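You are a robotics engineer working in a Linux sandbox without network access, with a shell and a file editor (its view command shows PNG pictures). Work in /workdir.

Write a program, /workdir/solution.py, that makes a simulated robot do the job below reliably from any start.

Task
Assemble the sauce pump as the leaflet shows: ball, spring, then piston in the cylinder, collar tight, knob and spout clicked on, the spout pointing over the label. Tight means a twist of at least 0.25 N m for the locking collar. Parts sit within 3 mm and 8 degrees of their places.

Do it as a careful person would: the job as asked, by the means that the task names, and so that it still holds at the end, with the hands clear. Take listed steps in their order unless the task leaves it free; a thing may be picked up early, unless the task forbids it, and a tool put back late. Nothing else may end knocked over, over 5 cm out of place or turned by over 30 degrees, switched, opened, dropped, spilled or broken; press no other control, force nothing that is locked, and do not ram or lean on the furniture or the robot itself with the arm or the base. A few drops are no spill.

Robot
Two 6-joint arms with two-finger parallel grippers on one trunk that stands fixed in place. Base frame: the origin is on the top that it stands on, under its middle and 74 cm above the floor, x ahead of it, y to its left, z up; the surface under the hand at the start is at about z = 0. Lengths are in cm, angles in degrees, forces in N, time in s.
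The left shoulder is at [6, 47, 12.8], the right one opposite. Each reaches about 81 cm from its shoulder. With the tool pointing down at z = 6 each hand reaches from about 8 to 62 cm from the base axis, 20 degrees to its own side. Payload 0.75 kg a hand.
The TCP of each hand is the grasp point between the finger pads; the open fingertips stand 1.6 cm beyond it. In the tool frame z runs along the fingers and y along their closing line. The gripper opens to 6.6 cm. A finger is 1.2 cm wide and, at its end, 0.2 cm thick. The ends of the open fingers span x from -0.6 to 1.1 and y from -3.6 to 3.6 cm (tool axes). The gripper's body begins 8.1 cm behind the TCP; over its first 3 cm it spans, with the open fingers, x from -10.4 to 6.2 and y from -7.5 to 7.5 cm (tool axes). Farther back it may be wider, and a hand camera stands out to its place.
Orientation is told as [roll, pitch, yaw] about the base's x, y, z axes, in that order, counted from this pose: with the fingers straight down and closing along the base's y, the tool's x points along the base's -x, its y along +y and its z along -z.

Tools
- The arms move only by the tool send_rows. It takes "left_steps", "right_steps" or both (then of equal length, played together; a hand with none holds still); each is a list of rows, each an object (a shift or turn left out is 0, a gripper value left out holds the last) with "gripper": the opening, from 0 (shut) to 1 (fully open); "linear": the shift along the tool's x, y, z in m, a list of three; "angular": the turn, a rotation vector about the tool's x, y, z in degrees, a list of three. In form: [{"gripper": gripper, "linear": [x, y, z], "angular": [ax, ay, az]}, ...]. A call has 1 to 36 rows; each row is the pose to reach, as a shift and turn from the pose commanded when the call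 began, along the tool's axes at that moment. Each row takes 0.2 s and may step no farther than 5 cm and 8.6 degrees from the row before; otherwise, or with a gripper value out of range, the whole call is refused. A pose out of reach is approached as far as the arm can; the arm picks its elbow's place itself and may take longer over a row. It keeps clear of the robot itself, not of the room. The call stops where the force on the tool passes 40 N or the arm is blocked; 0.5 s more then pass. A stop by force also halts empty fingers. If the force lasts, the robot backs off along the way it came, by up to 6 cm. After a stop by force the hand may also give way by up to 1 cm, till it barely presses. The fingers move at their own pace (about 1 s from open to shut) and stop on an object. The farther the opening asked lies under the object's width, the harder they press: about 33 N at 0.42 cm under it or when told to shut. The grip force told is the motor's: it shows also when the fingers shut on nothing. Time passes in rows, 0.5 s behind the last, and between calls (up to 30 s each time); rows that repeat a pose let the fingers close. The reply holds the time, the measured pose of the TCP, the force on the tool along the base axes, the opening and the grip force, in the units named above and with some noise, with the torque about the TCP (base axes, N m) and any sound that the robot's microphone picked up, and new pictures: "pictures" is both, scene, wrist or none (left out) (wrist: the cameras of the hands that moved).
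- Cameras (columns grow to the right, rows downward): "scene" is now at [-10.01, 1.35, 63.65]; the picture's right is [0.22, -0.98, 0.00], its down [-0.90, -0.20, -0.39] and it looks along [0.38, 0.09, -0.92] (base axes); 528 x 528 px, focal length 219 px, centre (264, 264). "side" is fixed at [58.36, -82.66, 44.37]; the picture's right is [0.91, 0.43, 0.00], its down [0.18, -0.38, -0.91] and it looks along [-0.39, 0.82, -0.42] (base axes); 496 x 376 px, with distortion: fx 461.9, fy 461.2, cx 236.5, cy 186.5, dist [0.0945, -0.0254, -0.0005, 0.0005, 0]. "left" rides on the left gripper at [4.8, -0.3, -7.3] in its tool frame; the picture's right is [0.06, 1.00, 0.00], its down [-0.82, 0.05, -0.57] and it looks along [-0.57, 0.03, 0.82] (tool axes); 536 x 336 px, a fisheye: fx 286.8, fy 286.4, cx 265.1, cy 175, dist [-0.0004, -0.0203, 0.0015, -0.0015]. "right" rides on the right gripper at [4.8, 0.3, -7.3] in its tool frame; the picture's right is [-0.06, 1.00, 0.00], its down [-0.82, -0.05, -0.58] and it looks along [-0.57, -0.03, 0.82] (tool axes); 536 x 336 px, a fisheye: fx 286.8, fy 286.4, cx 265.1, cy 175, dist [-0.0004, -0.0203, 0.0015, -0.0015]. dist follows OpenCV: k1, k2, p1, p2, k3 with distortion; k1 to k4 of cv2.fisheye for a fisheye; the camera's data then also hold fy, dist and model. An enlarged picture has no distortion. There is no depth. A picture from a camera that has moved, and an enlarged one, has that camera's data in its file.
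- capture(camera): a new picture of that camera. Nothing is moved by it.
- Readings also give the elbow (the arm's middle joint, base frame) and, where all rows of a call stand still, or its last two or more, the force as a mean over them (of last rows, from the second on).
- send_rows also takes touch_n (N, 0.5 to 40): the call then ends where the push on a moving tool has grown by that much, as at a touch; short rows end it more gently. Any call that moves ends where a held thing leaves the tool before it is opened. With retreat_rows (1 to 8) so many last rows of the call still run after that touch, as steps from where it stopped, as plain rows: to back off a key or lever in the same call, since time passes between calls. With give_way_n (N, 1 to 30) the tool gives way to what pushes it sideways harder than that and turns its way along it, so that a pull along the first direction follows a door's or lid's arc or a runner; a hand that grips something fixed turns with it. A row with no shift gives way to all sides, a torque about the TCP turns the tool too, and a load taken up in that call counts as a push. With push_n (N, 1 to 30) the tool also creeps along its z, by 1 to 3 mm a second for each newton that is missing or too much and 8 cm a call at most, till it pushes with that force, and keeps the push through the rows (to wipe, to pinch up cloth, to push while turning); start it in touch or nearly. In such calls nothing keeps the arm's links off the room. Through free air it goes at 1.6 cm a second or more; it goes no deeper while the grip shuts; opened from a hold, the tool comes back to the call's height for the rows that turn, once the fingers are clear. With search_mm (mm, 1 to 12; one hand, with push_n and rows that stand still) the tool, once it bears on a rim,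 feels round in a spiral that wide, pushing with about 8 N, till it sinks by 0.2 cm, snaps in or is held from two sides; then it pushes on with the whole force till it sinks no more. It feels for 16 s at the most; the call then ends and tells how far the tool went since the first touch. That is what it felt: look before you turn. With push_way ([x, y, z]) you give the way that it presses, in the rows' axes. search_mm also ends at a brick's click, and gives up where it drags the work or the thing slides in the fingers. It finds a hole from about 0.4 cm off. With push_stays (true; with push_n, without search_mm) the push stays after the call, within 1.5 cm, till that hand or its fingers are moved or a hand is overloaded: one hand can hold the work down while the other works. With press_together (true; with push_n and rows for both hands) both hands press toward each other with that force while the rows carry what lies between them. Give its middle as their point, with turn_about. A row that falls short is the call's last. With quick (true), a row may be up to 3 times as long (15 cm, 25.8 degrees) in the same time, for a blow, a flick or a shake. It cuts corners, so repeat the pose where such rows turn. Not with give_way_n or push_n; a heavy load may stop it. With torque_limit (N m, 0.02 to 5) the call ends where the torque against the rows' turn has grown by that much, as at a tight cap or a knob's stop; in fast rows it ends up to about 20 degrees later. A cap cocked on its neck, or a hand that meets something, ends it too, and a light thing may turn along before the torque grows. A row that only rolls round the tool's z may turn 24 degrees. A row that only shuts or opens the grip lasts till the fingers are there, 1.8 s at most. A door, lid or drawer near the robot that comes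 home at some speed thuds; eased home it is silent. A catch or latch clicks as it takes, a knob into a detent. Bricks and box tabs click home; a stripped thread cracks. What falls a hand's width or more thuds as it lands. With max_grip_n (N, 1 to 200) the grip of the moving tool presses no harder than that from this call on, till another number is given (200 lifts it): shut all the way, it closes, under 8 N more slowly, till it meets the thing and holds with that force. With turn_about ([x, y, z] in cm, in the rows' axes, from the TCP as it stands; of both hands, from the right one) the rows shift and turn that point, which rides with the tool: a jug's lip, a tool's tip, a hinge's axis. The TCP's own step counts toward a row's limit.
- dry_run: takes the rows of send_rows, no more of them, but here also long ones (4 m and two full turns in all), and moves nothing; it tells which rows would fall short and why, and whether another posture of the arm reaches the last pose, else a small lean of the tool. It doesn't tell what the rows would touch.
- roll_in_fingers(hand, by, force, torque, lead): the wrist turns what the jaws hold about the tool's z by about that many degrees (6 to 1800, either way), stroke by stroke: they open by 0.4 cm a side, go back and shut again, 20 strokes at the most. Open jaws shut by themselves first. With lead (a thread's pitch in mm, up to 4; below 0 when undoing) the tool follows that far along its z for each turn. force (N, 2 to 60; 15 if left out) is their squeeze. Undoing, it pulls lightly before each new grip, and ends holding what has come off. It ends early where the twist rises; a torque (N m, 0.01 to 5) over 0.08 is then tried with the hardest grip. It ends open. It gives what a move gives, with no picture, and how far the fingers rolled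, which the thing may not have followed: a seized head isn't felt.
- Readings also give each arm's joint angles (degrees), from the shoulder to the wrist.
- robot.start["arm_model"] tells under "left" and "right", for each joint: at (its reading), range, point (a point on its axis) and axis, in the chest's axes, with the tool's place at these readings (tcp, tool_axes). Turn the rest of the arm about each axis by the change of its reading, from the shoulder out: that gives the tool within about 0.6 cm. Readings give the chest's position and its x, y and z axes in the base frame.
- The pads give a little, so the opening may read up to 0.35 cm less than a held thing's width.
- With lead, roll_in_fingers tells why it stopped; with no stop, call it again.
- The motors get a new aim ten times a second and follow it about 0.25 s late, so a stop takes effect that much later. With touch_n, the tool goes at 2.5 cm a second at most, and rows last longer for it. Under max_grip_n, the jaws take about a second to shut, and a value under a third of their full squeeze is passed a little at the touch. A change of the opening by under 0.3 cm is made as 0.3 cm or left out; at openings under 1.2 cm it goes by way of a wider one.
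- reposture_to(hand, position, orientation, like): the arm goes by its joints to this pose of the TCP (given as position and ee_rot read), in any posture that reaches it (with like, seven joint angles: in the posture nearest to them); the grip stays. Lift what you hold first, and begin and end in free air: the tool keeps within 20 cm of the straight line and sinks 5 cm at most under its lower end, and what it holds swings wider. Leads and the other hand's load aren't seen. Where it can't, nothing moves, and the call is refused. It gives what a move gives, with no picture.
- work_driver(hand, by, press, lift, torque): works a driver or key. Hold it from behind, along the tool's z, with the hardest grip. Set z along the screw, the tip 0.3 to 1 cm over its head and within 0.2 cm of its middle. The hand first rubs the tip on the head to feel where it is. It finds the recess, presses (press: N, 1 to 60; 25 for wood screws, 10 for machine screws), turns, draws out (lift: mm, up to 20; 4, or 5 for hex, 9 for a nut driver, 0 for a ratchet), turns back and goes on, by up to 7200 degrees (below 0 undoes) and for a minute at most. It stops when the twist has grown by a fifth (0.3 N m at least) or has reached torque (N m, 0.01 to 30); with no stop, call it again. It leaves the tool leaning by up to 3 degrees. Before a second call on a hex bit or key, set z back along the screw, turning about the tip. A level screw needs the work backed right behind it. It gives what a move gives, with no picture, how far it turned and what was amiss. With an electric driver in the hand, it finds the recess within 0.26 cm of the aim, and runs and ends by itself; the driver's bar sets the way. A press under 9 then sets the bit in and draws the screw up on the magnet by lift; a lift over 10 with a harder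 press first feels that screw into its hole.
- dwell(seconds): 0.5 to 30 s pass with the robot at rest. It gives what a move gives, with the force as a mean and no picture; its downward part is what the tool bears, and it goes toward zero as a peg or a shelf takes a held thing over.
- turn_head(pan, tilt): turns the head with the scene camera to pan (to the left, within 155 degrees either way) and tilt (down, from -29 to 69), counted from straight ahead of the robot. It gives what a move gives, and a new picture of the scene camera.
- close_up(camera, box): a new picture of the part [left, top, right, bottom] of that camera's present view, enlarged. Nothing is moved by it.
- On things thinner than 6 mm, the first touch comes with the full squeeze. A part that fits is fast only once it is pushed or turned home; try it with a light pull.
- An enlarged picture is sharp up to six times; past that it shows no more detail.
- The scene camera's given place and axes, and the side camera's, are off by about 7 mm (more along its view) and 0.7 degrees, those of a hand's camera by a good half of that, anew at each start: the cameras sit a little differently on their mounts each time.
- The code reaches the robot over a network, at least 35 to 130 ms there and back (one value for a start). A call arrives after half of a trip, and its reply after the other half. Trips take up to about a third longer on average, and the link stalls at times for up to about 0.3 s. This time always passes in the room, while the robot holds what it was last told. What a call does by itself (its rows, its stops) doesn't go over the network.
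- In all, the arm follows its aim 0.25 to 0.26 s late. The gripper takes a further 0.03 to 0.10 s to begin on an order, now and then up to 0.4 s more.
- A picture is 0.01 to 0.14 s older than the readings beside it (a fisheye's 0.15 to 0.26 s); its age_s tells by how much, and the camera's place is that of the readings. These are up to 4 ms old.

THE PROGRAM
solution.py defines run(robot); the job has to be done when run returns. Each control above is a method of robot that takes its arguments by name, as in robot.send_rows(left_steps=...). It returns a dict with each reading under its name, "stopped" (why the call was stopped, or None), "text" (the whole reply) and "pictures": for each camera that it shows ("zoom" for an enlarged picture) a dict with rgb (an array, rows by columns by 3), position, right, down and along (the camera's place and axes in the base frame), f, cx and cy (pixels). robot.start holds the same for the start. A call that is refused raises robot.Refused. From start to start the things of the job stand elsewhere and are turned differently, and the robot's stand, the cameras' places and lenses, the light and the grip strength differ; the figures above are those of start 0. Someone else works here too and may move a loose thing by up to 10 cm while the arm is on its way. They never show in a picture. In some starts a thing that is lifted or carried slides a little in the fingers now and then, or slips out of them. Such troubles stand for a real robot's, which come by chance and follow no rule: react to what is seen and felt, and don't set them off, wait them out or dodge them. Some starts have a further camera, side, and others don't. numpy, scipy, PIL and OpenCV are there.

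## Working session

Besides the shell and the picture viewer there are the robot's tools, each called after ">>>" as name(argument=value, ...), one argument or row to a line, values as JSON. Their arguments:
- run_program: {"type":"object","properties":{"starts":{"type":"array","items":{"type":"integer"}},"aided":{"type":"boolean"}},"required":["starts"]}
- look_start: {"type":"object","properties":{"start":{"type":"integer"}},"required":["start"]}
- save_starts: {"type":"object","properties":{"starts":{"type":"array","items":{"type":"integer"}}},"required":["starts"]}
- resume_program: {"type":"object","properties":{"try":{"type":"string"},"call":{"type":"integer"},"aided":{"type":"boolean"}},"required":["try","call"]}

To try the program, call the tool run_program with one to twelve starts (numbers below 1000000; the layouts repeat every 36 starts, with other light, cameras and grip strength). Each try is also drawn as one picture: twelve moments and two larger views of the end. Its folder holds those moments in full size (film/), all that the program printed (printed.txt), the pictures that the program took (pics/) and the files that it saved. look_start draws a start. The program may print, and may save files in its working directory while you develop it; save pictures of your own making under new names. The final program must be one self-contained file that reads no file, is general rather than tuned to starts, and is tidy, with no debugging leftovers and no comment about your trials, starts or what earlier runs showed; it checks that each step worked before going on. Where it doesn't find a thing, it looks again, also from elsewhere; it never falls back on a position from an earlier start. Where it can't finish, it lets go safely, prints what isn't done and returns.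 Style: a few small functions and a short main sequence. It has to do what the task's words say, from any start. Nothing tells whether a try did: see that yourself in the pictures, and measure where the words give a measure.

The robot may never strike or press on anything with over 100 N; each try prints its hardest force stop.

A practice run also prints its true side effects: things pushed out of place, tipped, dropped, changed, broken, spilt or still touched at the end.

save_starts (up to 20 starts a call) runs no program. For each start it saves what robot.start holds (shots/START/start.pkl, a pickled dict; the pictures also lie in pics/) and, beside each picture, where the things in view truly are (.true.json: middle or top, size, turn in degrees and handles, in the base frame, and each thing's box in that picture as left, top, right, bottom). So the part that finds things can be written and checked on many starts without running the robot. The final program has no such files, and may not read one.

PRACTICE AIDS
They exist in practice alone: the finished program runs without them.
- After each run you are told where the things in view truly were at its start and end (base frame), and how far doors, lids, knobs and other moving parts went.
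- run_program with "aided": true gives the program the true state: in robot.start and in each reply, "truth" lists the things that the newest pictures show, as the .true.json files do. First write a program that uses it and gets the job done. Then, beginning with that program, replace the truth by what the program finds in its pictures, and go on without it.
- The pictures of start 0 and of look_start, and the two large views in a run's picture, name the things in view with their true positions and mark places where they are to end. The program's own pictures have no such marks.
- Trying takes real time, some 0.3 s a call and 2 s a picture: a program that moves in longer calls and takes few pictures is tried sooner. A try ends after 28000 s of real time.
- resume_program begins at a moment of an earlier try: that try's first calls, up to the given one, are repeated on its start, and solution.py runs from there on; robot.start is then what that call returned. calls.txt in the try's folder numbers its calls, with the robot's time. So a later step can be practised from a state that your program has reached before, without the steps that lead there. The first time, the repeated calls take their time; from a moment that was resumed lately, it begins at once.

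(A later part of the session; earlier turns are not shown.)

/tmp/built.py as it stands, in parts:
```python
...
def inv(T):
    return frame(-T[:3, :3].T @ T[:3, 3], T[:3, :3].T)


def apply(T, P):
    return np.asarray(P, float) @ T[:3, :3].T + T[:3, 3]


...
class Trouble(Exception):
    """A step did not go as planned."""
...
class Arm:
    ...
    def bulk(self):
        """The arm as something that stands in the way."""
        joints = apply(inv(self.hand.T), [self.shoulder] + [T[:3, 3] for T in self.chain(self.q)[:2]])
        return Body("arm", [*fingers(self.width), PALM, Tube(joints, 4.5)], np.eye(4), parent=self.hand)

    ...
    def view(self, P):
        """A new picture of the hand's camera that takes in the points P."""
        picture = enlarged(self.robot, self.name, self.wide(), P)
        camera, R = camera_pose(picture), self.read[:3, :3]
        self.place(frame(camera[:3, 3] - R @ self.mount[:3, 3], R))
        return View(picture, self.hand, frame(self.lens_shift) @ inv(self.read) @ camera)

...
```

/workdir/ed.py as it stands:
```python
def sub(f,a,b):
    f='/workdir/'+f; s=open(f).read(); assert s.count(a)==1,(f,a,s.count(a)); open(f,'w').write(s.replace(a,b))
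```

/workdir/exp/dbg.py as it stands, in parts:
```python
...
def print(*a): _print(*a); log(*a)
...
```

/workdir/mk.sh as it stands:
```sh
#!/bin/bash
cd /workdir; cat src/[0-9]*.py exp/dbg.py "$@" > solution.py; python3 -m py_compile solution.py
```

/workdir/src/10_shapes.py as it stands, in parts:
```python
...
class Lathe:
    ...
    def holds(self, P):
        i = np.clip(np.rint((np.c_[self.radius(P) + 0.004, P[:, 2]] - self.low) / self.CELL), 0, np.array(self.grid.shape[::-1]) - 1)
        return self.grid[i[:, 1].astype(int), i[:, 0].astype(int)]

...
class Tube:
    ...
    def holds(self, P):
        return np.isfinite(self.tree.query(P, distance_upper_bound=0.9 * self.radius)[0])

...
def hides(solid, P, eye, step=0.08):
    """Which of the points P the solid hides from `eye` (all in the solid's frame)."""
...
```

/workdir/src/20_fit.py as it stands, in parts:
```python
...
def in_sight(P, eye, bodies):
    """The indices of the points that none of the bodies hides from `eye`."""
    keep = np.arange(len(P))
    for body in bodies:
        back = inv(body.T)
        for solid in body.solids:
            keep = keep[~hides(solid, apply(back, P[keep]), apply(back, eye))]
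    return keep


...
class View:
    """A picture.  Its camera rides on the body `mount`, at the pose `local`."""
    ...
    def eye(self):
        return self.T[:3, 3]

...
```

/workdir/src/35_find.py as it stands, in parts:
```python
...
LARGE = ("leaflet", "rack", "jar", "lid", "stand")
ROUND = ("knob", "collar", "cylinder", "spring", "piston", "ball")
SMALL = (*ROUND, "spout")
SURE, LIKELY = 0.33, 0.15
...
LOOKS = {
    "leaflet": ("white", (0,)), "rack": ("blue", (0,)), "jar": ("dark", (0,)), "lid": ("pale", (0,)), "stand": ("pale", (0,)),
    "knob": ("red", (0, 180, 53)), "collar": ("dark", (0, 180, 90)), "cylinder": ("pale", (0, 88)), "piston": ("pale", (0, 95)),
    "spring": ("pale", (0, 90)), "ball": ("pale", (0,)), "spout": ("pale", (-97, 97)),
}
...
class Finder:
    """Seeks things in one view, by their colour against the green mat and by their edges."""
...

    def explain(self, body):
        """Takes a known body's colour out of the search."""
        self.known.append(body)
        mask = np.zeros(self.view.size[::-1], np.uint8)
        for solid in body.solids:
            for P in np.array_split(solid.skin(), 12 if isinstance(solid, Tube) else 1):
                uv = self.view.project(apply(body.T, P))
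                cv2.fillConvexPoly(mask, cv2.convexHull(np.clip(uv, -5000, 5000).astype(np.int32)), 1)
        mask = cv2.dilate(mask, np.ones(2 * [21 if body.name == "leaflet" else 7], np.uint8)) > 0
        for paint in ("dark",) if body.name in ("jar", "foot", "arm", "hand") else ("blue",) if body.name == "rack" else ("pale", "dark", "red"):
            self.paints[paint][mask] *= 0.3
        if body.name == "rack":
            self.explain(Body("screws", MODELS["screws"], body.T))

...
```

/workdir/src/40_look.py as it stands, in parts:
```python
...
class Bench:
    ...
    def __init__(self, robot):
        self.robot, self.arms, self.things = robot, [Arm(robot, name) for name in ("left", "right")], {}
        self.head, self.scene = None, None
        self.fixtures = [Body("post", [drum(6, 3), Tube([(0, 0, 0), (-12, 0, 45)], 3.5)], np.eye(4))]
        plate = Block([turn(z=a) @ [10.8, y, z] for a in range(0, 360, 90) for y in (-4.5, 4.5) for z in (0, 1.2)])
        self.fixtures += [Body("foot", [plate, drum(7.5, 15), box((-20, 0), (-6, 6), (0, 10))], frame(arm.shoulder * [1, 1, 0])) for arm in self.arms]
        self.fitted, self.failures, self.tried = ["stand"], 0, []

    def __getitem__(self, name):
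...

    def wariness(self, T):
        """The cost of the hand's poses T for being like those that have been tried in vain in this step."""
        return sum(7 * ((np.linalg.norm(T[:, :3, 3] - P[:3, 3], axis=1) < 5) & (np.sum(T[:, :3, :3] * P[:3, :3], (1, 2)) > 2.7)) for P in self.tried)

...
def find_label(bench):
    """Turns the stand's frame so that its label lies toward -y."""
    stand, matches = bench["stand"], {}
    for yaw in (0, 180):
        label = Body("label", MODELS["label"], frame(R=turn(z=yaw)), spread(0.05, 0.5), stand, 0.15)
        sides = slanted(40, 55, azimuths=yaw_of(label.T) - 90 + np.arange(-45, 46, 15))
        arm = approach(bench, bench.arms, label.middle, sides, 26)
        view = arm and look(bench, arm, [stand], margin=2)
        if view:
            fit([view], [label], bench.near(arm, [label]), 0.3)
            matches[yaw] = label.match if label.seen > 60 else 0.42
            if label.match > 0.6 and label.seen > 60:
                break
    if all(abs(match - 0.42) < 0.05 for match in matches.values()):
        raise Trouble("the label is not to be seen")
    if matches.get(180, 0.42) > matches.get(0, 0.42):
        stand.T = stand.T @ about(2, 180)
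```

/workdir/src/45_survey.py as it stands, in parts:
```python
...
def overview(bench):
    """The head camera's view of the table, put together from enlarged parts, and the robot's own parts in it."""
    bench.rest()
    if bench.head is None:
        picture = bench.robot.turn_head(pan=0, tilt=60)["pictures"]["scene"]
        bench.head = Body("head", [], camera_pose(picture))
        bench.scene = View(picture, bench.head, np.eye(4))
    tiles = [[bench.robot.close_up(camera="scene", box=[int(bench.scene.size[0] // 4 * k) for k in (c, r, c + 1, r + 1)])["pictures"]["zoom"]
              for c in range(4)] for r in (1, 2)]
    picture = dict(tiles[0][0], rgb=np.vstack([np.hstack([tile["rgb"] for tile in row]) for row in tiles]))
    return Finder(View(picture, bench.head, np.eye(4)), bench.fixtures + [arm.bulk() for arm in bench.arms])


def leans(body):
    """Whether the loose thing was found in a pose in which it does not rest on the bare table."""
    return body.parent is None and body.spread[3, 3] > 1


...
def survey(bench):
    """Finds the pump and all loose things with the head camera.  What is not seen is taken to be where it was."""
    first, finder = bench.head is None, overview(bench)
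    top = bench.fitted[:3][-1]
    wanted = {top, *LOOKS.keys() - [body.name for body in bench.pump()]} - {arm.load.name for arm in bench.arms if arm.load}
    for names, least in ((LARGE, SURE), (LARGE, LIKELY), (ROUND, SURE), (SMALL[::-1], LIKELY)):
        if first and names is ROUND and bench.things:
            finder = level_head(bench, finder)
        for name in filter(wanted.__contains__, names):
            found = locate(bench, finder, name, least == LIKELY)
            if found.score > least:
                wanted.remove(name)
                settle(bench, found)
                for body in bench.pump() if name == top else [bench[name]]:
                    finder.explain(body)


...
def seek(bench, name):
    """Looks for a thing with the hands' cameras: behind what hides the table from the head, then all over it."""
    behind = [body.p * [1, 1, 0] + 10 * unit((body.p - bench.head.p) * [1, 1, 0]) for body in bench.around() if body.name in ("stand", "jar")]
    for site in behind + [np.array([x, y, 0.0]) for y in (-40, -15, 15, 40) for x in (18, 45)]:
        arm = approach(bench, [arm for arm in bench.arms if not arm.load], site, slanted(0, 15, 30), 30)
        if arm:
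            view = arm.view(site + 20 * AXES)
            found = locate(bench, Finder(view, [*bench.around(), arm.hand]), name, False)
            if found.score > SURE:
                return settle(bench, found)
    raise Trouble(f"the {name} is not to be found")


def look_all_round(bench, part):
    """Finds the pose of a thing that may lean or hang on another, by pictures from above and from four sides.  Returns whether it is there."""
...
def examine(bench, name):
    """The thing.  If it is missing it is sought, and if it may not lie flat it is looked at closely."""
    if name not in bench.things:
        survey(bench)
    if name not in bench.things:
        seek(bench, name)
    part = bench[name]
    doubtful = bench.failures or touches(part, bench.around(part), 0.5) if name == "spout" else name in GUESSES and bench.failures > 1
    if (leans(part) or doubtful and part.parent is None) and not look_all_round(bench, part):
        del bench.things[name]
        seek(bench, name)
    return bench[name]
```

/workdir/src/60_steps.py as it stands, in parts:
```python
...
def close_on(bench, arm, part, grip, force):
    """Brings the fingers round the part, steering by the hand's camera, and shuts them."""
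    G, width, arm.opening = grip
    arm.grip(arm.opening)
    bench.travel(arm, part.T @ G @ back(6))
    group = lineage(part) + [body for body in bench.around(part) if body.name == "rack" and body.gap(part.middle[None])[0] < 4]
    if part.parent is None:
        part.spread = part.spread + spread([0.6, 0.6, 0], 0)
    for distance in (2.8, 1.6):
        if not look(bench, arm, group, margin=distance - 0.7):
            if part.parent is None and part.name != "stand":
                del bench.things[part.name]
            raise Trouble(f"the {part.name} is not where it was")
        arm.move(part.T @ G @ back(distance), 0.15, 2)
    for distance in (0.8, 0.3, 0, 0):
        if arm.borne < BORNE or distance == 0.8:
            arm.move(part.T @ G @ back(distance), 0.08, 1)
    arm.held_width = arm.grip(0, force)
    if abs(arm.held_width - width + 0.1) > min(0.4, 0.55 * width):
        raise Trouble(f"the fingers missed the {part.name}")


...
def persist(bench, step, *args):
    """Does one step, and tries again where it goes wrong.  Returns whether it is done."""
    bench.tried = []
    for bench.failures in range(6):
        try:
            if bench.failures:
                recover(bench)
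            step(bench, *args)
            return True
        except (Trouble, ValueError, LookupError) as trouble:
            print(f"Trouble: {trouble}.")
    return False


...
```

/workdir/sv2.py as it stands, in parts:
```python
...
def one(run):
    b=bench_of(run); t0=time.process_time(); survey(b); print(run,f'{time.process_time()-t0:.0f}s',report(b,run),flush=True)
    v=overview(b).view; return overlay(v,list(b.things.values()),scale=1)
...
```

```bash
cd /workdir && cat > e_.py <<'EOF'
from ed import sub
sub('src/20_fit.py','''    """The indices of the points that none of the bodies hides from `eye`."""
    keep = np.arange(len(P))
    for body in bodies:
        back = inv(body.T)
        for solid in body.solids:
            keep = keep[~hides(solid, apply(back, P[keep]), apply(back, eye))]
''','''    """The indices of the points that none of the bodies hides from `eye`.  A camera sees out of the solid that houses it."""
    keep = np.arange(len(P))
    for body in bodies:
        back = inv(body.T)
        for solid in body.solids:
            if not solid.holds(apply(back, eye[None]))[0]:
                keep = keep[~hides(solid, apply(back, P[keep]), apply(back, eye))]
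''')
sub('src/35_find.py','''    def explain(self, body):
        """Takes a known body's colour out of the search."""
        self.known.append(body)
        mask = np.zeros(self.view.size[::-1], np.uint8)
''','''    def fade(self, body, paints, share):
        """Leaves only that share of the paints where the body is."""
        mask = np.zeros(self.view.size[::-1], np.uint8)
''')
sub('src/35_find.py','''        for paint in ("dark",) if body.name in ("jar", "foot", "arm", "hand") else ("blue",) if body.name == "rack" else ("pale", "dark", "red"):
            self.paints[paint][mask] *= 0.3
        if body.name == "rack":
''','''        for paint in paints:
            self.paints[paint][mask] *= share

    def explain(self, body):
        """Takes a known body's colour out of the search."""
        self.known.append(body)
        self.fade(body, ("dark",) if body.name in ("jar", "arm", "hand") else ("blue",) if body.name == "rack" else ("pale", "dark", "red"), 0.3)
        if body.name == "rack":
''')
sub('src/40_look.py','''        self.fitted, self.failures, self.tried = ["stand"], 0, []
''','''        self.fitted, self.failures, self.tried, self.phantoms = ["stand"], 0, [], []
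''')
sub('src/40_look.py','''    def wariness(self, T):''','''    def forget(self, body):
        """Gives up a thing that a close look did not bear out."""
        self.phantoms.append(self.things.pop(body.name))

    def wariness(self, T):''')
sub('src/40_look.py','''    if all(abs(match - 0.42) < 0.05 for match in matches.values()):
''','''    if not matches:
        bench.forget(stand)
    if all(abs(match - 0.42) < 0.05 for match in matches.values()):
''')
sub('src/45_survey.py','''    return Finder(View(picture, bench.head, np.eye(4)), bench.fixtures + [arm.bulk() for arm in bench.arms])
''','''    finder = Finder(View(picture, bench.head, np.eye(4)), bench.fixtures + [arm.bulk() for arm in bench.arms])
    for phantom in bench.phantoms[1:]:
        finder.fade(phantom, LOOKS[phantom.name][:1], 0.5)
    return finder
''')
sub('src/45_survey.py','''((LARGE, SURE), (LARGE, LIKELY), (ROUND, SURE), (SMALL[::-1], LIKELY)):''','''((["leaflet"], LIKELY), (LARGE, SURE), (LARGE, LIKELY), (ROUND, SURE), (SMALL[::-1], LIKELY)):''')
sub('src/45_survey.py','''name, False)
            if found.score > SURE:
''','''name, bench.failures > 1)
            if found.score > SURE and (not leans(found) or look_all_round(bench, found)):
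''')
sub('src/45_survey.py','''        del bench.things[name]
        seek''','''        bench.forget(part)
        seek''')
sub('src/60_steps.py','''                del bench.things[part.name]
            raise Trouble(f"the {part.name} is not where it was")''','''                bench.forget(part)
            raise Trouble(f"the {part.name} is not where it was")''')
sub('src/60_steps.py','''    bench.tried = []
    for bench.failures''','''    bench.tried, bench.phantoms = [], []
    for bench.failures''')
EOF
python e_.py && grep -n "def holds" -A4 src/10_shapes.py && cat dev.py | head -20 && export OMP_NUM_THREADS=1 && python sv2.py 052_start73 052_start80
```

```text
63:    def holds(self, P):
64-        i = np.clip(np.rint((np.c_[self.radius(P) + 0.004, P[:, 2]] - self.low) / self.CELL), 0, np.array(self.grid.shape[::-1]) - 1)
65-        return self.grid[i[:, 1].astype(int), i[:, 0].astype(int)]
66-
67-    def gap(self, P):
--
104:    def holds(self, P):
105-        return np.isfinite(self.tree.query(P, distance_upper_bound=0.9 * self.radius)[0])
106-
107-    def gap(self, P):
108-        return self.tree.query(P, distance_upper_bound=6)[0] - self.radius
--
130:    def holds(self, P):
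131-        return self.gap(P) < -0.04
132-
133-    def gap(self, P):
134-        return np.linalg.norm(P - self.radius * UP, axis=1) - self.radius
--
157:    def holds(self, P):
158-        return self.gap(P) < -0.02
159-
160-    def gap(self, P):
161-        return (P @ self.planes[:, :3].T + self.planes[:, 3]).max(1)
import glob,pickle,json,sys,os
def load(extra=''):
    src=''.join(open(f).read() for f in sorted(glob.glob('/workdir/src/[0-9]*.py')))
    open('/tmp/built.py','w').write(src)
    g={}; exec(compile(src,'/tmp/built.py','exec'),g); return g
globals().update({k:v for k,v in load().items() if not k.startswith('__')})
from PIL import Image
NAMES={'sauce pump stand':'stand','sauce jar':'jar','pump lid':'lid','pump cylinder':'cylinder','valve ball':'ball','pump spring':'spring','pump piston':'piston','locking collar':'collar','plunger knob':'knob','pump spout':'spout','leaflet':'leaflet'}
def camT(pic):
    R=np.column_stack([pic['right'],pic['down'],pic['along']]); u,s,vt=np.linalg.svd(R)
    return frame(pic['position'],u@vt)
def fitted(view,bodies,others=(),size=320,step=None,margin=0.08):
    U=[view.trace(b,[*bodies,*others],step)[1] for b in bodies]; A=np.vstack(U)
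    if not len(A): return cv2.resize(view.rgb,(size,size))
    c=(A.min(0)+A.max(0))/2; k=size/(np.ptp(A,axis=0).max()*(1+2*margin)+6)
    M=np.array([[k,0,size/2-k*c[0]],[0,k,size/2-k*c[1]]]); im=cv2.warpAffine(view.rgb,M,(size,size),flags=cv2.INTER_CUBIC)
    for j,uv in enumerate(U):
        for u in uv*k+M[:,2]: cv2.circle(im,tuple(np.rint(u*16).astype(int).tolist()),6,[(255,0,255),(255,255,0),(0,255,255),(255,128,0)][j%4],-1,cv2.LINE_AA,4)
    return im
def overlay(view,bodies,others=(),scale=1,crop=False,step=None):
052_start80 29s lea0.71 rac0.66 jar0.46 lid0.77 sta0.40 kno0.73 col0.71 cyl0.75 pis0.70 spr0.69 bal0.61 spo0.29*(E3.9) 
052_start73 31s lea0.30 rac0.64 jar0.50 lid0.79 sta0.34 kno0.74 col0.67 cyl0.67 pis0.62 spr0.65 bal0.44 spo0.32 
```

```bash
cd /workdir && sed -n 1,70p src/10_shapes.py; ls runs | grep -E '^0(4[4-9]|5)' | wc -l; cat svstat.py
```

```text
# ---------------------------------------------------------------- shapes


class Lathe:
    """An (r, z) profile swept round a vertical axis, or round a rectangle of half sides `core`.

    `rims` are the profile's points that show as edges; `plain` tells whether its colour can be relied on.
    """
    CELL = 0.02

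    def __init__(self, profile, at=(0, 0), core=(0, 0), rims=None, plain=True):
        self.profile, self.at, self.core = np.array(profile, float), np.r_[at, 0.0], np.r_[core, 0.0]
        self.plain = plain
        self.rims = [i for i in (range(len(profile)) if rims is None else rims) if profile[i][0] > 0]
        self.low = self.profile.min(0) - 0.1
        cells = np.rint((self.profile - self.low) / self.CELL).astype(np.int32)
        grid = cv2.fillPoly(np.zeros(cells.max(0)[::-1] + 5, np.uint8), [cells], 1)
        if self.profile[:, 0].min() == 0:
            grid[:, :5] = grid[:, 6:7]
        self.grid = cv2.erode(grid, np.ones((3, 3), np.uint8)).astype(bool)
        half = self.core + np.array([1, 1, 0]) * self.profile[:, 0].max()
        self.box = self.at + np.array([-half + self.profile[:, 1].min() * UP, half + self.profile[:, 1].max() * UP])

    def ring(self, r, z, count):
        """Points evenly spread round the shape at one profile point, with their outward directions."""
        a = np.radians(np.concatenate([np.linspace(q, q + 90, 31) for q in range(0, 360, 90)] + [[360]]))
        corner = np.repeat([[1, 1, 0], [-1, 1, 0], [-1, -1, 0], [1, -1, 0], [1, 1, 0]], 31, 0)[:len(a)]
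        P = self.at + corner * self.core + np.c_[r * np.cos(a), r * np.sin(a), np.full(len(a), z)]
        run = np.r_[0, np.cumsum(np.linalg.norm(np.diff(P, axis=0), axis=1) + 1e-9)]
        s = (np.arange(count) + 0.5) * run[-1] / count
        a = np.interp(s, run, a)
        return np.column_stack([np.interp(s, run, c) for c in P.T]), np.c_[np.cos(a), np.sin(a), 0 * a]

    def edges(self, eye, step):
        """Points and directions of the rims, and of the walls' outlines as seen from `eye`."""
        for r, z in self.profile[self.rims]:
            P, out = self.ring(r, z, max(12, int((2 * np.pi * r + 4 * self.core.sum()) / step)))
            yield P, np.cross(UP, out)
        for (r, z), (r2, z2) in zip(self.profile, self.profile[1:]):
            if z2 - z < 0.35 or min(r, r2) == 0:
                continue
            P, out = self.ring(r, z, 360)
            facing = np.sum((out * (z2 - z) - UP * (r2 - r)) * (eye - P), 1) > 0
            share = (np.arange(n := max(2, int((z2 - z) / step))) + 0.5)[:, None] / n
            for i in np.flatnonzero(facing != np.roll(facing, 1)):
                along = out[i] * (r2 - r) + UP * (z2 - z)
                yield P[i] + share * along, np.tile(unit(along), (n, 1))

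    def skin(self):
        """Points on the surface that span the shape."""
        return np.vstack([self.ring(r, z, 12 + int(4 * r + 3 * self.core.sum()))[0] for r, z in self.profile if r > 0])

    def inside(self):
        """Points that lie well within the shape's outline from any side."""
        heights = np.linspace(*self.box[:, 2], 7)[1:-1] if len(self.rims) > 1 else self.profile[self.rims, 1]
        radii = [max(self.profile[self.profile[:, 1] >= z - 0.01, 0].max() - 1, 0) for z in heights]
        return np.vstack([self.ring(r, z, self.plain * 30 // len(heights))[0] for r, z in zip(radii, heights)])

    def radius(self, P):
        return np.linalg.norm(np.maximum(np.abs(P[:, :2] - self.at[:2]) - self.core[:2], 0), axis=1)

    def holds(self, P):
        i = np.clip(np.rint((np.c_[self.radius(P) + 0.004, P[:, 2]] - self.low) / self.CELL), 0, np.array(self.grid.shape[::-1]) - 1)
        return self.grid[i[:, 1].astype(int), i[:, 0].astype(int)]

    def gap(self, P):
        beside, beyond = self.radius(P) - self.profile[:, 0].max(), np.maximum(self.box[0, 2] - P[:, 2], P[:, 2] - self.box[1, 2])
        return np.where((beside > 0) & (beyond > 0), np.hypot(beside, beyond), np.maximum(beside, beyond))

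75
import glob,re,numpy as np,collections,sys
S=collections.defaultdict(list); n=0
for f in sorted(glob.glob('runs/0[3-9]*_start*/log.txt')):
    L=[l for l in open(f) if l.startswith('  survey #')]
    if not L or 'jar:' not in L[0] or 'lid:' not in L[0] or int(L[0].split()[2])>30: continue
    n+=1; it=re.findall(r'(\w+):(\d\.\d+)(?:\[([^\]]*)\])?',L[0]); E={a:np.array(c.split(),float) for a,b,c in it if c}; med=np.median(list(E.values()),0)
    for a,b,c in it:
        e=np.linalg.norm((E[a]-med)[:2]) if c else 0
        if e>1.5 or float(b)<0.3: print(f.split('/')[1],a,b,round(e,1))
        if e<=1.5: S[a].append(float(b))
    miss={'leaflet','rack','jar','lid','stand','knob','collar','cylinder','spring','piston','ball','spout'}-{a for a,b,c in it}
    if miss: print(f.split('/')[1],'missing',miss)
print(n)
for a,v in S.items(): print(a,np.percentile(v,[0,5,25,50,95]).round(2))
```

```bash
cd /workdir && ./mk.sh && export OMP_NUM_THREADS=1 && R=$(for r in $(ls runs | grep -E '^0(4[4-9]|5)'); do [ $(ls runs/$r/pics 2>/dev/null | grep -c scene) -ge 2 ] && [ ! -f runs/$r/resumed ] && echo $r; done); echo $R | wc -w; cat > sv3.py <<'EOF'
from sv2 import *
for r in sys.argv[1:]:
    try: one(r)
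    except Exception as e: print(r,'ERR',repr(e)[:80],flush=True)
EOF
(nice -n 19 python sv3.py $R > sv3.out 2>&1 &) ; sleep 1; echo started
```

```text
74
started
```

>>> run_program(
  starts=[73,80,86,94,95,96,97,98,99,100,101,102],
  aided=true,
)

```text
start 73: the program ran to its end; ended at 1471 s after 792 calls; force stops 0; side effects: none; picture: runs/053_start73/film.png
truly, at the start (base frame, cm): sauce pump stand middle [28.9, -4.5, 4.3], turned -5.0 degrees; sauce jar middle [14.0, 6.9, 4.3], turned -174.0 degrees; pump lid middle [8.8, 25.3, 1.6], turned 26.0 degrees; pump cylinder middle [15.7, -18.3, 5.4], turned -136.0 degrees; valve ball middle [23.5, -28.0, 2.8], turned -90.0 degrees; pump spring middle [10.9, -10.2, 2.4], turned -13.0 degrees; pump piston middle [33.1, -28.2, 3.9], turned -160.0 degrees; locking collar middle [26.5, 47.0, 1.4], turned 162.0 degrees; plunger knob middle [25.5, 33.8, 1.4], turned 25.0 degrees; pump spout middle [11.7, -27.5, 0.9], turned -134.0 degrees; leaflet middle [47.8, -20.3, 13.3], turned -94.0 degrees
truly, at the end (base frame, cm): sauce pump stand middle [28.8, -4.4, 4.3], turned -6.0 degrees; sauce jar middle [28.8, -4.3, 5.7], turned 171.0 degrees; pump lid middle [28.8, -4.3, 10.9], turned -10.0 degrees; pump cylinder middle [29.1, -2.5, 8.2], turned -165.0 degrees; valve ball middle [29.1, -2.5, 4.0], turned -107.0 degrees; pump spring middle [29.1, -2.5, 7.6], turned -121.0 degrees; pump piston middle [29.2, -2.6, 13.9], turned -142.0 degrees; locking collar middle [29.1, -2.6, 12.8], turned -21.0 degrees; plunger knob middle [29.1, -2.7, 18.1], turned -78.0 degrees; pump spout middle [27.7, -10.7, 13.5], turned -9.0 degrees; tined rotor middle [26.0, 85.5, 6.1], turned -90.0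 degrees
Trouble: the label is not to be seen.
Trouble: the spout is not where it was.
The pump is assembled.

start 80: the program ran to its end; ended at 1401 s after 785 calls; force stops 0; side effects: none; picture: runs/053_start80/film.png
truly, at the start (base frame, cm): sauce pump stand middle [18.6, -9.7, 4.3], turned -7.0 degrees; sauce jar middle [29.8, 7.0, 4.3], turned -101.0 degrees; pump lid middle [16.7, 25.2, 1.6], turned -111.0 degrees; pump cylinder middle [49.9, -0.3, 5.4], turned 135.0 degrees; valve ball middle [28.5, -28.0, 2.8], turned -90.0 degrees; pump spring middle [35.0, -42.6, 2.4], turned -121.0 degrees; pump piston middle [45.6, -14.0, 3.9], turned -130.0 degrees; locking collar middle [53.1, 21.5, 1.4], turned -87.0 degrees; plunger knob middle [29.1, 19.4, 1.4], turned -171.0 degrees; pump spout middle [24.5, -43.0, 4.3], turned 178.0 degrees; leaflet middle [51.5, -40.7, 13.3], turned -88.0 degrees
truly, at the end (base frame, cm): sauce pump stand middle [18.6, -9.7, 4.3], turned -7.0 degrees; sauce jar middle [18.6, -9.8, 5.7], turned -9.0 degrees; pump lid middle [18.7, -9.9, 10.9], turned -10.0 degrees; pump cylinder middle [18.9, -8.1, 8.2], turned -174.0 degrees; valve ball middle [18.9, -8.1, 4.0], turned -47.0 degrees; pump spring middle [18.9, -8.1, 7.6], turned -107.0 degrees; pump piston middle [18.9, -8.0, 13.9], turned 161.0 degrees; locking collar middle [19.0, -8.1, 12.8], turned -152.0 degrees; plunger knob middle [19.0, -8.1, 18.1], turned -169.0 degrees; pump spout middle [17.6, -16.3, 13.5], turned -9.0 degrees; leaflet middle [51.5, -40.7, 13.3], turned -88.0 degrees
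Trouble: the spout or the lid is not to be seen.
Trouble: the spout has missed its port.
Trouble: the spout sits badly in the fingers.
The pump is assembled.

start 86: the program ran to its end; ended at 1152 s after 696 calls; force stops 0; side effects: none; picture: runs/053_start86/film.png
truly, at the start (base frame, cm): sauce pump stand middle [18.0, -8.0, 4.3], turned 2.0 degrees; sauce jar middle [28.4, 17.1, 4.3], turned 118.0 degrees; pump lid middle [53.1, 20.4, 1.6], turned 17.0 degrees; pump cylinder middle [33.9, -45.7, 5.4], turned -136.0 degrees; valve ball middle [28.5, -28.0, 2.8], turned -90.0 degrees; pump spring middle [35.2, -24.0, 2.4], turned 57.0 degrees; pump piston middle [11.1, -23.6, 3.9], turned 135.0 degrees; locking collar middle [21.4, 32.5, 1.4], turned 57.0 degrees; plunger knob middle [46.3, 35.9, 1.4], turned -7.0 degrees; pump spout middle [22.2, -23.9, 0.9], turned -16.0 degrees; leaflet middle [54.8, -26.1, 13.3], turned -99.0 degrees
truly, at the end (base frame, cm): sauce pump stand middle [18.0, -8.0, 4.3], turned 2.0 degrees; sauce jar middle [18.0, -8.1, 5.7], turned 0.0 degrees; pump lid middle [18.1, -8.1, 10.9], turned -1.0 degrees; pump cylinder middle [18.1, -6.3, 8.2], turned -3.0 degrees; valve ball middle [18.1, -6.3, 4.0], turned -10.0 degrees; pump spring middle [18.1, -6.2, 7.6], turned -159.0 degrees; pump piston middle [18.1, -6.3, 13.9], turned 120.0 degrees; locking collar middle [18.1, -6.3, 12.8], turned -137.0 degrees; plunger knob middle [18.1, -6.4, 18.1], turned -174.0 degrees; pump spout middle [18.0, -14.6, 13.5], turned -1.0 degrees; tined rotor middle [31.0, 85.5, 6.1], turned -90.0 degrees; leaflet middle [54.8, -26.1, 13.3], turned -99.0 degrees
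Trouble: the left arm was stopped: stopped in row 3 (left hand): the held thing left the tool; the commanded pose is now the measured one.
The pump is assembled.

start 94: the program ran to its end; ended at 1039 s after 615 calls; force stops 0; side effects: none; picture: runs/053_start94/film.png
truly, at the start (base frame, cm): sauce pump stand middle [23.6, 12.2, 4.3], turned 15.0 degrees; sauce jar middle [40.7, 18.8, 4.3], turned -179.0 degrees; pump lid middle [19.5, 31.2, 1.6], turned -50.0 degrees; pump cylinder middle [24.0, -9.9, 5.4], turned -13.0 degrees; valve ball middle [28.5, -18.0, 2.8], turned -90.0 degrees; pump spring middle [36.9, -21.4, 2.4], turned -117.0 degrees; pump piston middle [9.9, -33.1, 3.9], turned 50.0 degrees; locking collar middle [34.0, 38.2, 1.4], turned 122.0 degrees; plunger knob middle [42.6, 53.4, 1.4], turned 106.0 degrees; pump spout middle [23.5, -39.9, 0.9], turned 131.0 degrees; leaflet middle [54.3, -23.8, 13.3], turned -95.0 degrees
truly, at the end (base frame, cm): sauce pump stand middle [23.6, 12.2, 4.3], turned 15.0 degrees; sauce jar middle [23.6, 12.2, 5.7], turned -167.0 degrees; pump lid middle [23.6, 12.3, 10.9], turned 12.0 degrees; pump cylinder middle [23.2, 14.0, 8.2], turned 12.0 degrees; pump spring middle [23.2, 14.0, 7.6], turned -124.0 degrees; pump piston middle [23.2, 14.0, 13.9], turned -73.0 degrees; locking collar middle [23.2, 14.0, 12.8], turned -155.0 degrees; plunger knob middle [23.2, 14.0, 18.1], turned 31.0 degrees; pump spout middle [25.1, 5.9, 13.5], turned 14.0 degrees; tined rotor middle [31.0, 95.5, 6.1], turned -90.0 degrees
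The pump is assembled.

start 95: the program ran to its end; ended at 1016 s after 597 calls; force stops 0; side effects: none; picture: runs/053_start95/film.png
truly, at the start (base frame, cm): sauce pump stand middle [28.6, 9.3, 4.3], turned 88.0 degrees; sauce jar middle [2.5, 16.6, 4.3], turned 19.0 degrees; pump lid middle [33.3, 39.3, 1.6], turned -145.0 degrees; pump cylinder middle [34.0, -8.3, 5.4], turned -150.0 degrees; valve ball middle [23.5, -13.0, 2.8], turned -90.0 degrees; pump spring middle [12.0, -23.2, 2.4], turned 97.0 degrees; pump piston middle [29.2, -41.4, 3.9], turned -158.0 degrees; locking collar middle [25.0, 54.4, 1.4], turned -8.0 degrees; plunger knob middle [44.1, 55.4, 1.4], turned 145.0 degrees; pump spout middle [12.8, -6.1, 0.9], turned 116.0 degrees; leaflet middle [50.9, -17.6, 13.3], turned -97.0 degrees
truly, at the end (base frame, cm): sauce pump stand middle [29.1, 9.3, 4.3], turned 86.0 degrees; sauce jar middle [29.2, 9.3, 5.7], turned 85.0 degrees; pump lid middle [29.2, 9.4, 10.9], turned 84.0 degrees; pump cylinder middle [27.4, 9.5, 8.2], turned 174.0 degrees; valve ball middle [27.4, 9.5, 4.0], turned -66.0 degrees; pump spring middle [27.5, 9.5, 7.6], turned -13.0 degrees; pump piston middle [27.5, 9.6, 13.9], turned -38.0 degrees; locking collar middle [27.4, 9.5, 12.8], turned 179.0 degrees; plunger knob middle [27.4, 9.6, 18.1], turned 65.0 degrees; pump spout middle [35.7, 8.8, 13.5], turned 86.0 degrees
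The pump is assembled.

start 96: the program ran to its end; ended at 1035 s after 615 calls; force stops 0; side effects: none; picture: runs/053_start96/film.png
truly, at the start (base frame, cm): sauce pump stand middle [19.6, -3.2, 4.3], turned 131.0 degrees; sauce jar middle [36.2, 16.2, 4.3], turned -102.0 degrees; pump lid middle [29.6, 33.5, 1.6], turned -63.0 degrees; pump cylinder middle [35.1, -6.0, 5.4], turned 159.0 degrees; valve ball middle [28.5, -23.0, 2.8], turned -90.0 degrees; pump spring middle [19.0, -17.9, 2.4], turned -116.0 degrees; pump piston middle [37.8, -35.2, 3.9], turned 108.0 degrees; locking collar middle [13.0, 18.5, 1.4], turned -75.0 degrees; plunger knob middle [32.4, 46.1, 1.4], turned -174.0 degrees; pump spout middle [37.1, -24.1, 0.9], turned 101.0 degrees; leaflet middle [56.5, -28.0, 13.3], turned -96.0 degrees
truly, at the end (base frame, cm): sauce pump stand middle [19.6, -3.2, 4.3], turned 130.0 degrees; sauce jar middle [19.6, -3.3, 5.7], turned 129.0 degrees; pump lid middle [19.5, -3.3, 10.9], turned 127.0 degrees; valve ball middle [18.1, -4.4, 4.0], turned -10.0 degrees; pump spring middle [18.2, -4.4, 7.6], turned -61.0 degrees; pump piston middle [18.2, -4.3, 13.9], turned -125.0 degrees; locking collar middle [18.1, -4.4, 12.8], turned -84.0 degrees; plunger knob middle [18.1, -4.3, 18.1], turned 136.0 degrees; pump spout middle [24.6, 0.8, 13.5], turned 130.0 degrees; tined rotor middle [31.0, 90.5, 6.1], turned -90.0 degrees; leaflet middle [56.5, -28.0, 13.3], turned -96.0 degrees
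Trouble: the lid is not where it was.
The pump is assembled.

start 97: the program ran to its end; ended at 909 s after 592 calls; force stops 0; side effects: none; picture: runs/053_start97/film.png
truly, at the start (base frame, cm): sauce pump stand middle [22.5, 8.2, 4.3], turned -125.0 degrees; sauce jar middle [41.6, 13.2, 4.3], turned -98.0 degrees; pump lid middle [44.0, 32.2, 1.6], turned -60.0 degrees; pump cylinder middle [22.5, -33.7, 5.4], turned 166.0 degrees; valve ball middle [28.5, -18.0, 2.8], turned -90.0 degrees; pump spring middle [46.0, -3.7, 2.4], turned 164.0 degrees; pump piston middle [36.9, -16.9, 3.9], turned 58.0 degrees; locking collar middle [27.2, 46.8, 1.4], turned 167.0 degrees; plunger knob middle [24.4, 38.9, 1.4], turned 63.0 degrees; pump spout middle [37.3, -28.8, 0.9], turned -90.0 degrees; leaflet middle [60.8, -19.1, 13.3], turned -89.0 degrees
truly, at the end (base frame, cm): sauce pump stand middle [22.5, 8.2, 4.3], turned -125.0 degrees; sauce jar middle [22.5, 8.2, 5.7], turned -127.0 degrees; pump lid middle [22.6, 8.2, 10.9], turned -129.0 degrees; pump cylinder middle [24.0, 7.0, 8.2], turned 157.0 degrees; valve ball middle [24.0, 7.0, 4.0], turned -66.0 degrees; pump spring middle [24.1, 7.0, 7.6], turned -157.0 degrees; pump piston middle [24.0, 7.0, 13.9], turned 138.0 degrees; locking collar middle [24.0, 7.0, 12.8], turned 91.0 degrees; plunger knob middle [23.9, 7.0, 18.1], turned 160.0 degrees; pump spout middle [17.4, 12.2, 13.5], turned -127.0 degrees; tined rotor middle [31.0, 95.5, 6.1], turned -90.0 degrees
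Trouble: the knob is not where it was.
The pump is assembled.

start 98: the program ran to its end; ended at 1069 s after 635 calls; force stops 0; side effects: none; picture: runs/053_start98/film.png
truly, at the start (base frame, cm): sauce pump stand middle [27.1, 12.3, 4.3], turned -92.0 degrees; sauce jar middle [39.0, -5.2, 4.3], turned -180.0 degrees; pump lid middle [10.5, 29.4, 1.6], turned -96.0 degrees; pump cylinder middle [8.8, -23.8, 5.4], turned -134.0 degrees; valve ball middle [28.5, -18.0, 2.8], turned -90.0 degrees; pump spring middle [39.5, 10.5, 2.4], turned -41.0 degrees; pump piston middle [34.2, -34.5, 3.9], turned 157.0 degrees; locking collar middle [31.8, 39.1, 1.4], turned -85.0 degrees; plunger knob middle [21.5, 44.8, 1.4], turned 166.0 degrees; pump spout middle [10.7, -30.6, 0.9], turned 45.0 degrees; leaflet middle [59.1, -19.6, 13.3], turned -83.0 degrees
truly, at the end (base frame, cm): sauce pump stand middle [27.0, 12.0, 4.3], turned -91.0 degrees; sauce jar middle [26.8, 12.0, 5.7], turned -91.0 degrees; pump lid middle [26.8, 12.0, 10.9], turned -93.0 degrees; pump cylinder middle [28.5, 11.9, 8.2], turned 151.0 degrees; valve ball middle [28.5, 11.9, 4.0], turned -21.0 degrees; pump spring middle [28.5, 11.8, 7.6], turned 53.0 degrees; pump piston middle [28.5, 12.0, 13.9], turned 140.0 degrees; locking collar middle [28.6, 11.9, 12.8], turned -86.0 degrees; plunger knob middle [28.5, 12.0, 18.1], turned -180.0 degrees; pump spout middle [20.3, 12.2, 13.5], turned -92.0 degrees
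Trouble: the collar is not where it was.
The pump is assembled.

start 99: the program ran to its end; ended at 986 s after 600 calls; force stops 0; side effects: none; picture: runs/053_start99/film.png
truly, at the start (base frame, cm): sauce pump stand middle [19.0, 25.8, 4.3], turned -94.0 degrees; sauce jar middle [36.3, 20.0, 4.3], turned 10.0 degrees; pump lid middle [47.3, 48.6, 1.6], turned -118.0 degrees; pump cylinder middle [25.4, 1.0, 5.4], turned -111.0 degrees; valve ball middle [28.5, -18.0, 2.8], turned -90.0 degrees; pump spring middle [39.4, -2.3, 2.4], turned 50.0 degrees; pump piston middle [29.1, -44.6, 3.9], turned -114.0 degrees; locking collar middle [28.6, 43.9, 1.4], turned -82.0 degrees; plunger knob middle [15.7, 9.3, 1.4], turned -44.0 degrees; pump spout middle [18.3, -14.9, 0.9], turned 35.0 degrees; leaflet middle [56.8, -17.4, 13.3], turned -83.0 degrees
truly, at the end (base frame, cm): sauce pump stand middle [21.8, 19.1, 4.3], turned -95.0 degrees; sauce jar middle [21.9, 19.1, 5.7], turned 84.0 degrees; pump lid middle [22.0, 19.0, 10.9], turned -97.0 degrees; pump cylinder middle [23.8, 18.7, 8.2], turned -114.0 degrees; valve ball middle [23.8, 18.7, 4.0], turned -20.0 degrees; pump spring middle [23.9, 18.8, 7.6], turned 51.0 degrees; pump piston middle [23.8, 18.8, 13.9], turned -120.0 degrees; locking collar middle [23.8, 18.8, 12.8], turned -129.0 degrees; plunger knob middle [23.8, 18.8, 18.1], turned 42.0 degrees; pump spout middle [15.5, 19.8, 13.5], turned -97.0 degrees
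The pump is assembled.

start 100: the program ran to its end; ended at 1095 s after 654 calls; force stops 0; side effects: none; picture: runs/053_start100/film.png
truly, at the start (base frame, cm): sauce pump stand middle [34.8, 10.5, 4.3], turned 118.0 degrees; sauce jar middle [23.9, 55.1, 4.3], turned 112.0 degrees; pump lid middle [23.3, 34.6, 1.6], turned -98.0 degrees; pump cylinder middle [36.8, -30.9, 5.4], turned 119.0 degrees; valve ball middle [28.5, -18.0, 2.8], turned -90.0 degrees; pump spring middle [35.8, -8.3, 2.4], turned -118.0 degrees; pump piston middle [10.7, -14.6, 3.9], turned -141.0 degrees; locking collar middle [36.6, 34.0, 1.4], turned 138.0 degrees; plunger knob middle [48.7, 43.1, 1.4], turned -124.0 degrees; pump spout middle [29.7, -42.8, 0.9], turned 167.0 degrees; leaflet middle [55.7, -22.4, 13.3], turned -75.0 degrees
truly, at the end (base frame, cm): sauce pump stand middle [34.8, 10.6, 4.3], turned 117.0 degrees; sauce jar middle [34.8, 10.6, 5.7], turned 115.0 degrees; pump lid middle [34.9, 10.7, 10.9], turned 114.0 degrees; pump cylinder middle [33.2, 9.9, 8.2], turned 179.0 degrees; valve ball middle [33.2, 9.9, 4.0], turned -101.0 degrees; pump spring middle [33.3, 9.9, 7.6], turned -158.0 degrees; pump piston middle [33.2, 9.9, 13.9], turned 94.0 degrees; locking collar middle [33.2, 9.9, 12.8], turned 73.0 degrees; plunger knob middle [33.1, 9.9, 18.1], turned -173.0 degrees; pump spout middle [40.7, 13.4, 13.5], turned 117.0 degrees; tined rotor middle [31.0, 95.5, 6.1], turned -90.0 degrees
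Trouble: the right arm was stopped: stopped in row 3 (right hand): the held thing left the tool; the commanded pose is now the measured one.
The pump is assembled.

start 101: the program ran to its end; ended at 1109 s after 647 calls; force stops 0; side effects: none; picture: runs/053_start101/film.png
truly, at the start (base frame, cm): sauce pump stand middle [24.2, -0.1, 4.3], turned 92.0 degrees; sauce jar middle [25.3, 12.4, 4.3], turned -93.0 degrees; pump lid middle [15.6, 27.0, 1.6], turned -90.0 degrees; pump cylinder middle [5.6, -19.0, 5.4], turned -137.0 degrees; valve ball middle [23.5, -23.0, 2.8], turned -90.0 degrees; pump spring middle [32.7, -16.9, 2.4], turned 180.0 degrees; pump piston middle [11.2, 1.7, 3.9], turned -39.0 degrees; locking collar middle [36.0, 30.5, 1.4], turned 99.0 degrees; plunger knob middle [1.8, 30.6, 1.4], turned 148.0 degrees; pump spout middle [1.0, -13.0, 0.9], turned 73.0 degrees; leaflet middle [49.1, -27.5, 13.3], turned -85.0 degrees
truly, at the end (base frame, cm): sauce pump stand middle [26.3, -2.4, 4.3], turned 93.0 degrees; sauce jar middle [26.3, -2.5, 5.7], turned -89.0 degrees; pump lid middle [26.2, -2.5, 10.9], turned 90.0 degrees; pump cylinder middle [24.4, -2.4, 8.2], turned 147.0 degrees; valve ball middle [24.4, -2.4, 4.0], turned -88.0 degrees; pump spring middle [24.5, -2.4, 7.6], turned -121.0 degrees; pump piston middle [24.4, -2.4, 13.9], turned 16.0 degrees; locking collar middle [24.4, -2.5, 12.8], turned -31.0 degrees; plunger knob middle [24.3, -2.5, 18.1], turned -119.0 degrees; pump spout middle [32.7, -2.4, 13.5], turned 92.0 degrees; tined rotor middle [26.0, 90.5, 6.1], turned -90.0 degrees; leaflet middle [49.1, -27.5, 13.3], turned -85.0 degrees
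The pump is assembled.

start 102: the program ran to its end; ended at 999 s after 611 calls; force stops 0; side effects: none; picture: runs/053_start102/film.png
truly, at the start (base frame, cm): sauce pump stand middle [24.5, -2.0, 4.3], turned -137.0 degrees; sauce jar middle [34.0, 21.8, 4.3], turned -21.0 degrees; pump lid middle [51.2, 22.2, 1.6], turned -175.0 degrees; pump cylinder middle [45.6, 5.7, 5.4], turned -69.0 degrees; valve ball middle [28.5, -28.0, 2.8], turned -90.0 degrees; pump spring middle [34.6, -50.4, 2.4], turned 176.0 degrees; pump piston middle [34.0, -15.7, 3.9], turned 164.0 degrees; locking collar middle [11.6, 20.0, 1.4], turned 72.0 degrees; plunger knob middle [20.2, 43.3, 1.4], turned -40.0 degrees; pump spout middle [33.6, -37.5, 0.9], turned 20.0 degrees; leaflet middle [55.4, -31.3, 13.3], turned -95.0 degrees
truly, at the end (base frame, cm): sauce pump stand middle [24.5, -2.0, 4.3], turned -137.0 degrees; sauce jar middle [24.5, -2.0, 5.7], turned 41.0 degrees; pump lid middle [24.5, -2.0, 10.9], turned -141.0 degrees; pump cylinder middle [25.6, -3.4, 8.2], turned -107.0 degrees; valve ball middle [25.6, -3.4, 4.0], turned -69.0 degrees; pump spring middle [25.6, -3.4, 7.6], turned -129.0 degrees; pump piston middle [25.6, -3.4, 13.9], turned -168.0 degrees; locking collar middle [25.6, -3.4, 12.8], turned 130.0 degrees; plunger knob middle [25.6, -3.3, 18.1], turned 31.0 degrees; pump spout middle [20.3, 3.0, 13.5], turned -140.0 degrees; tined rotor middle [31.0, 85.5, 6.1], turned -90.0 degrees; leaflet middle [55.4, -31.3, 13.3], turned -95.0 degrees
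The pump is assembled.
```

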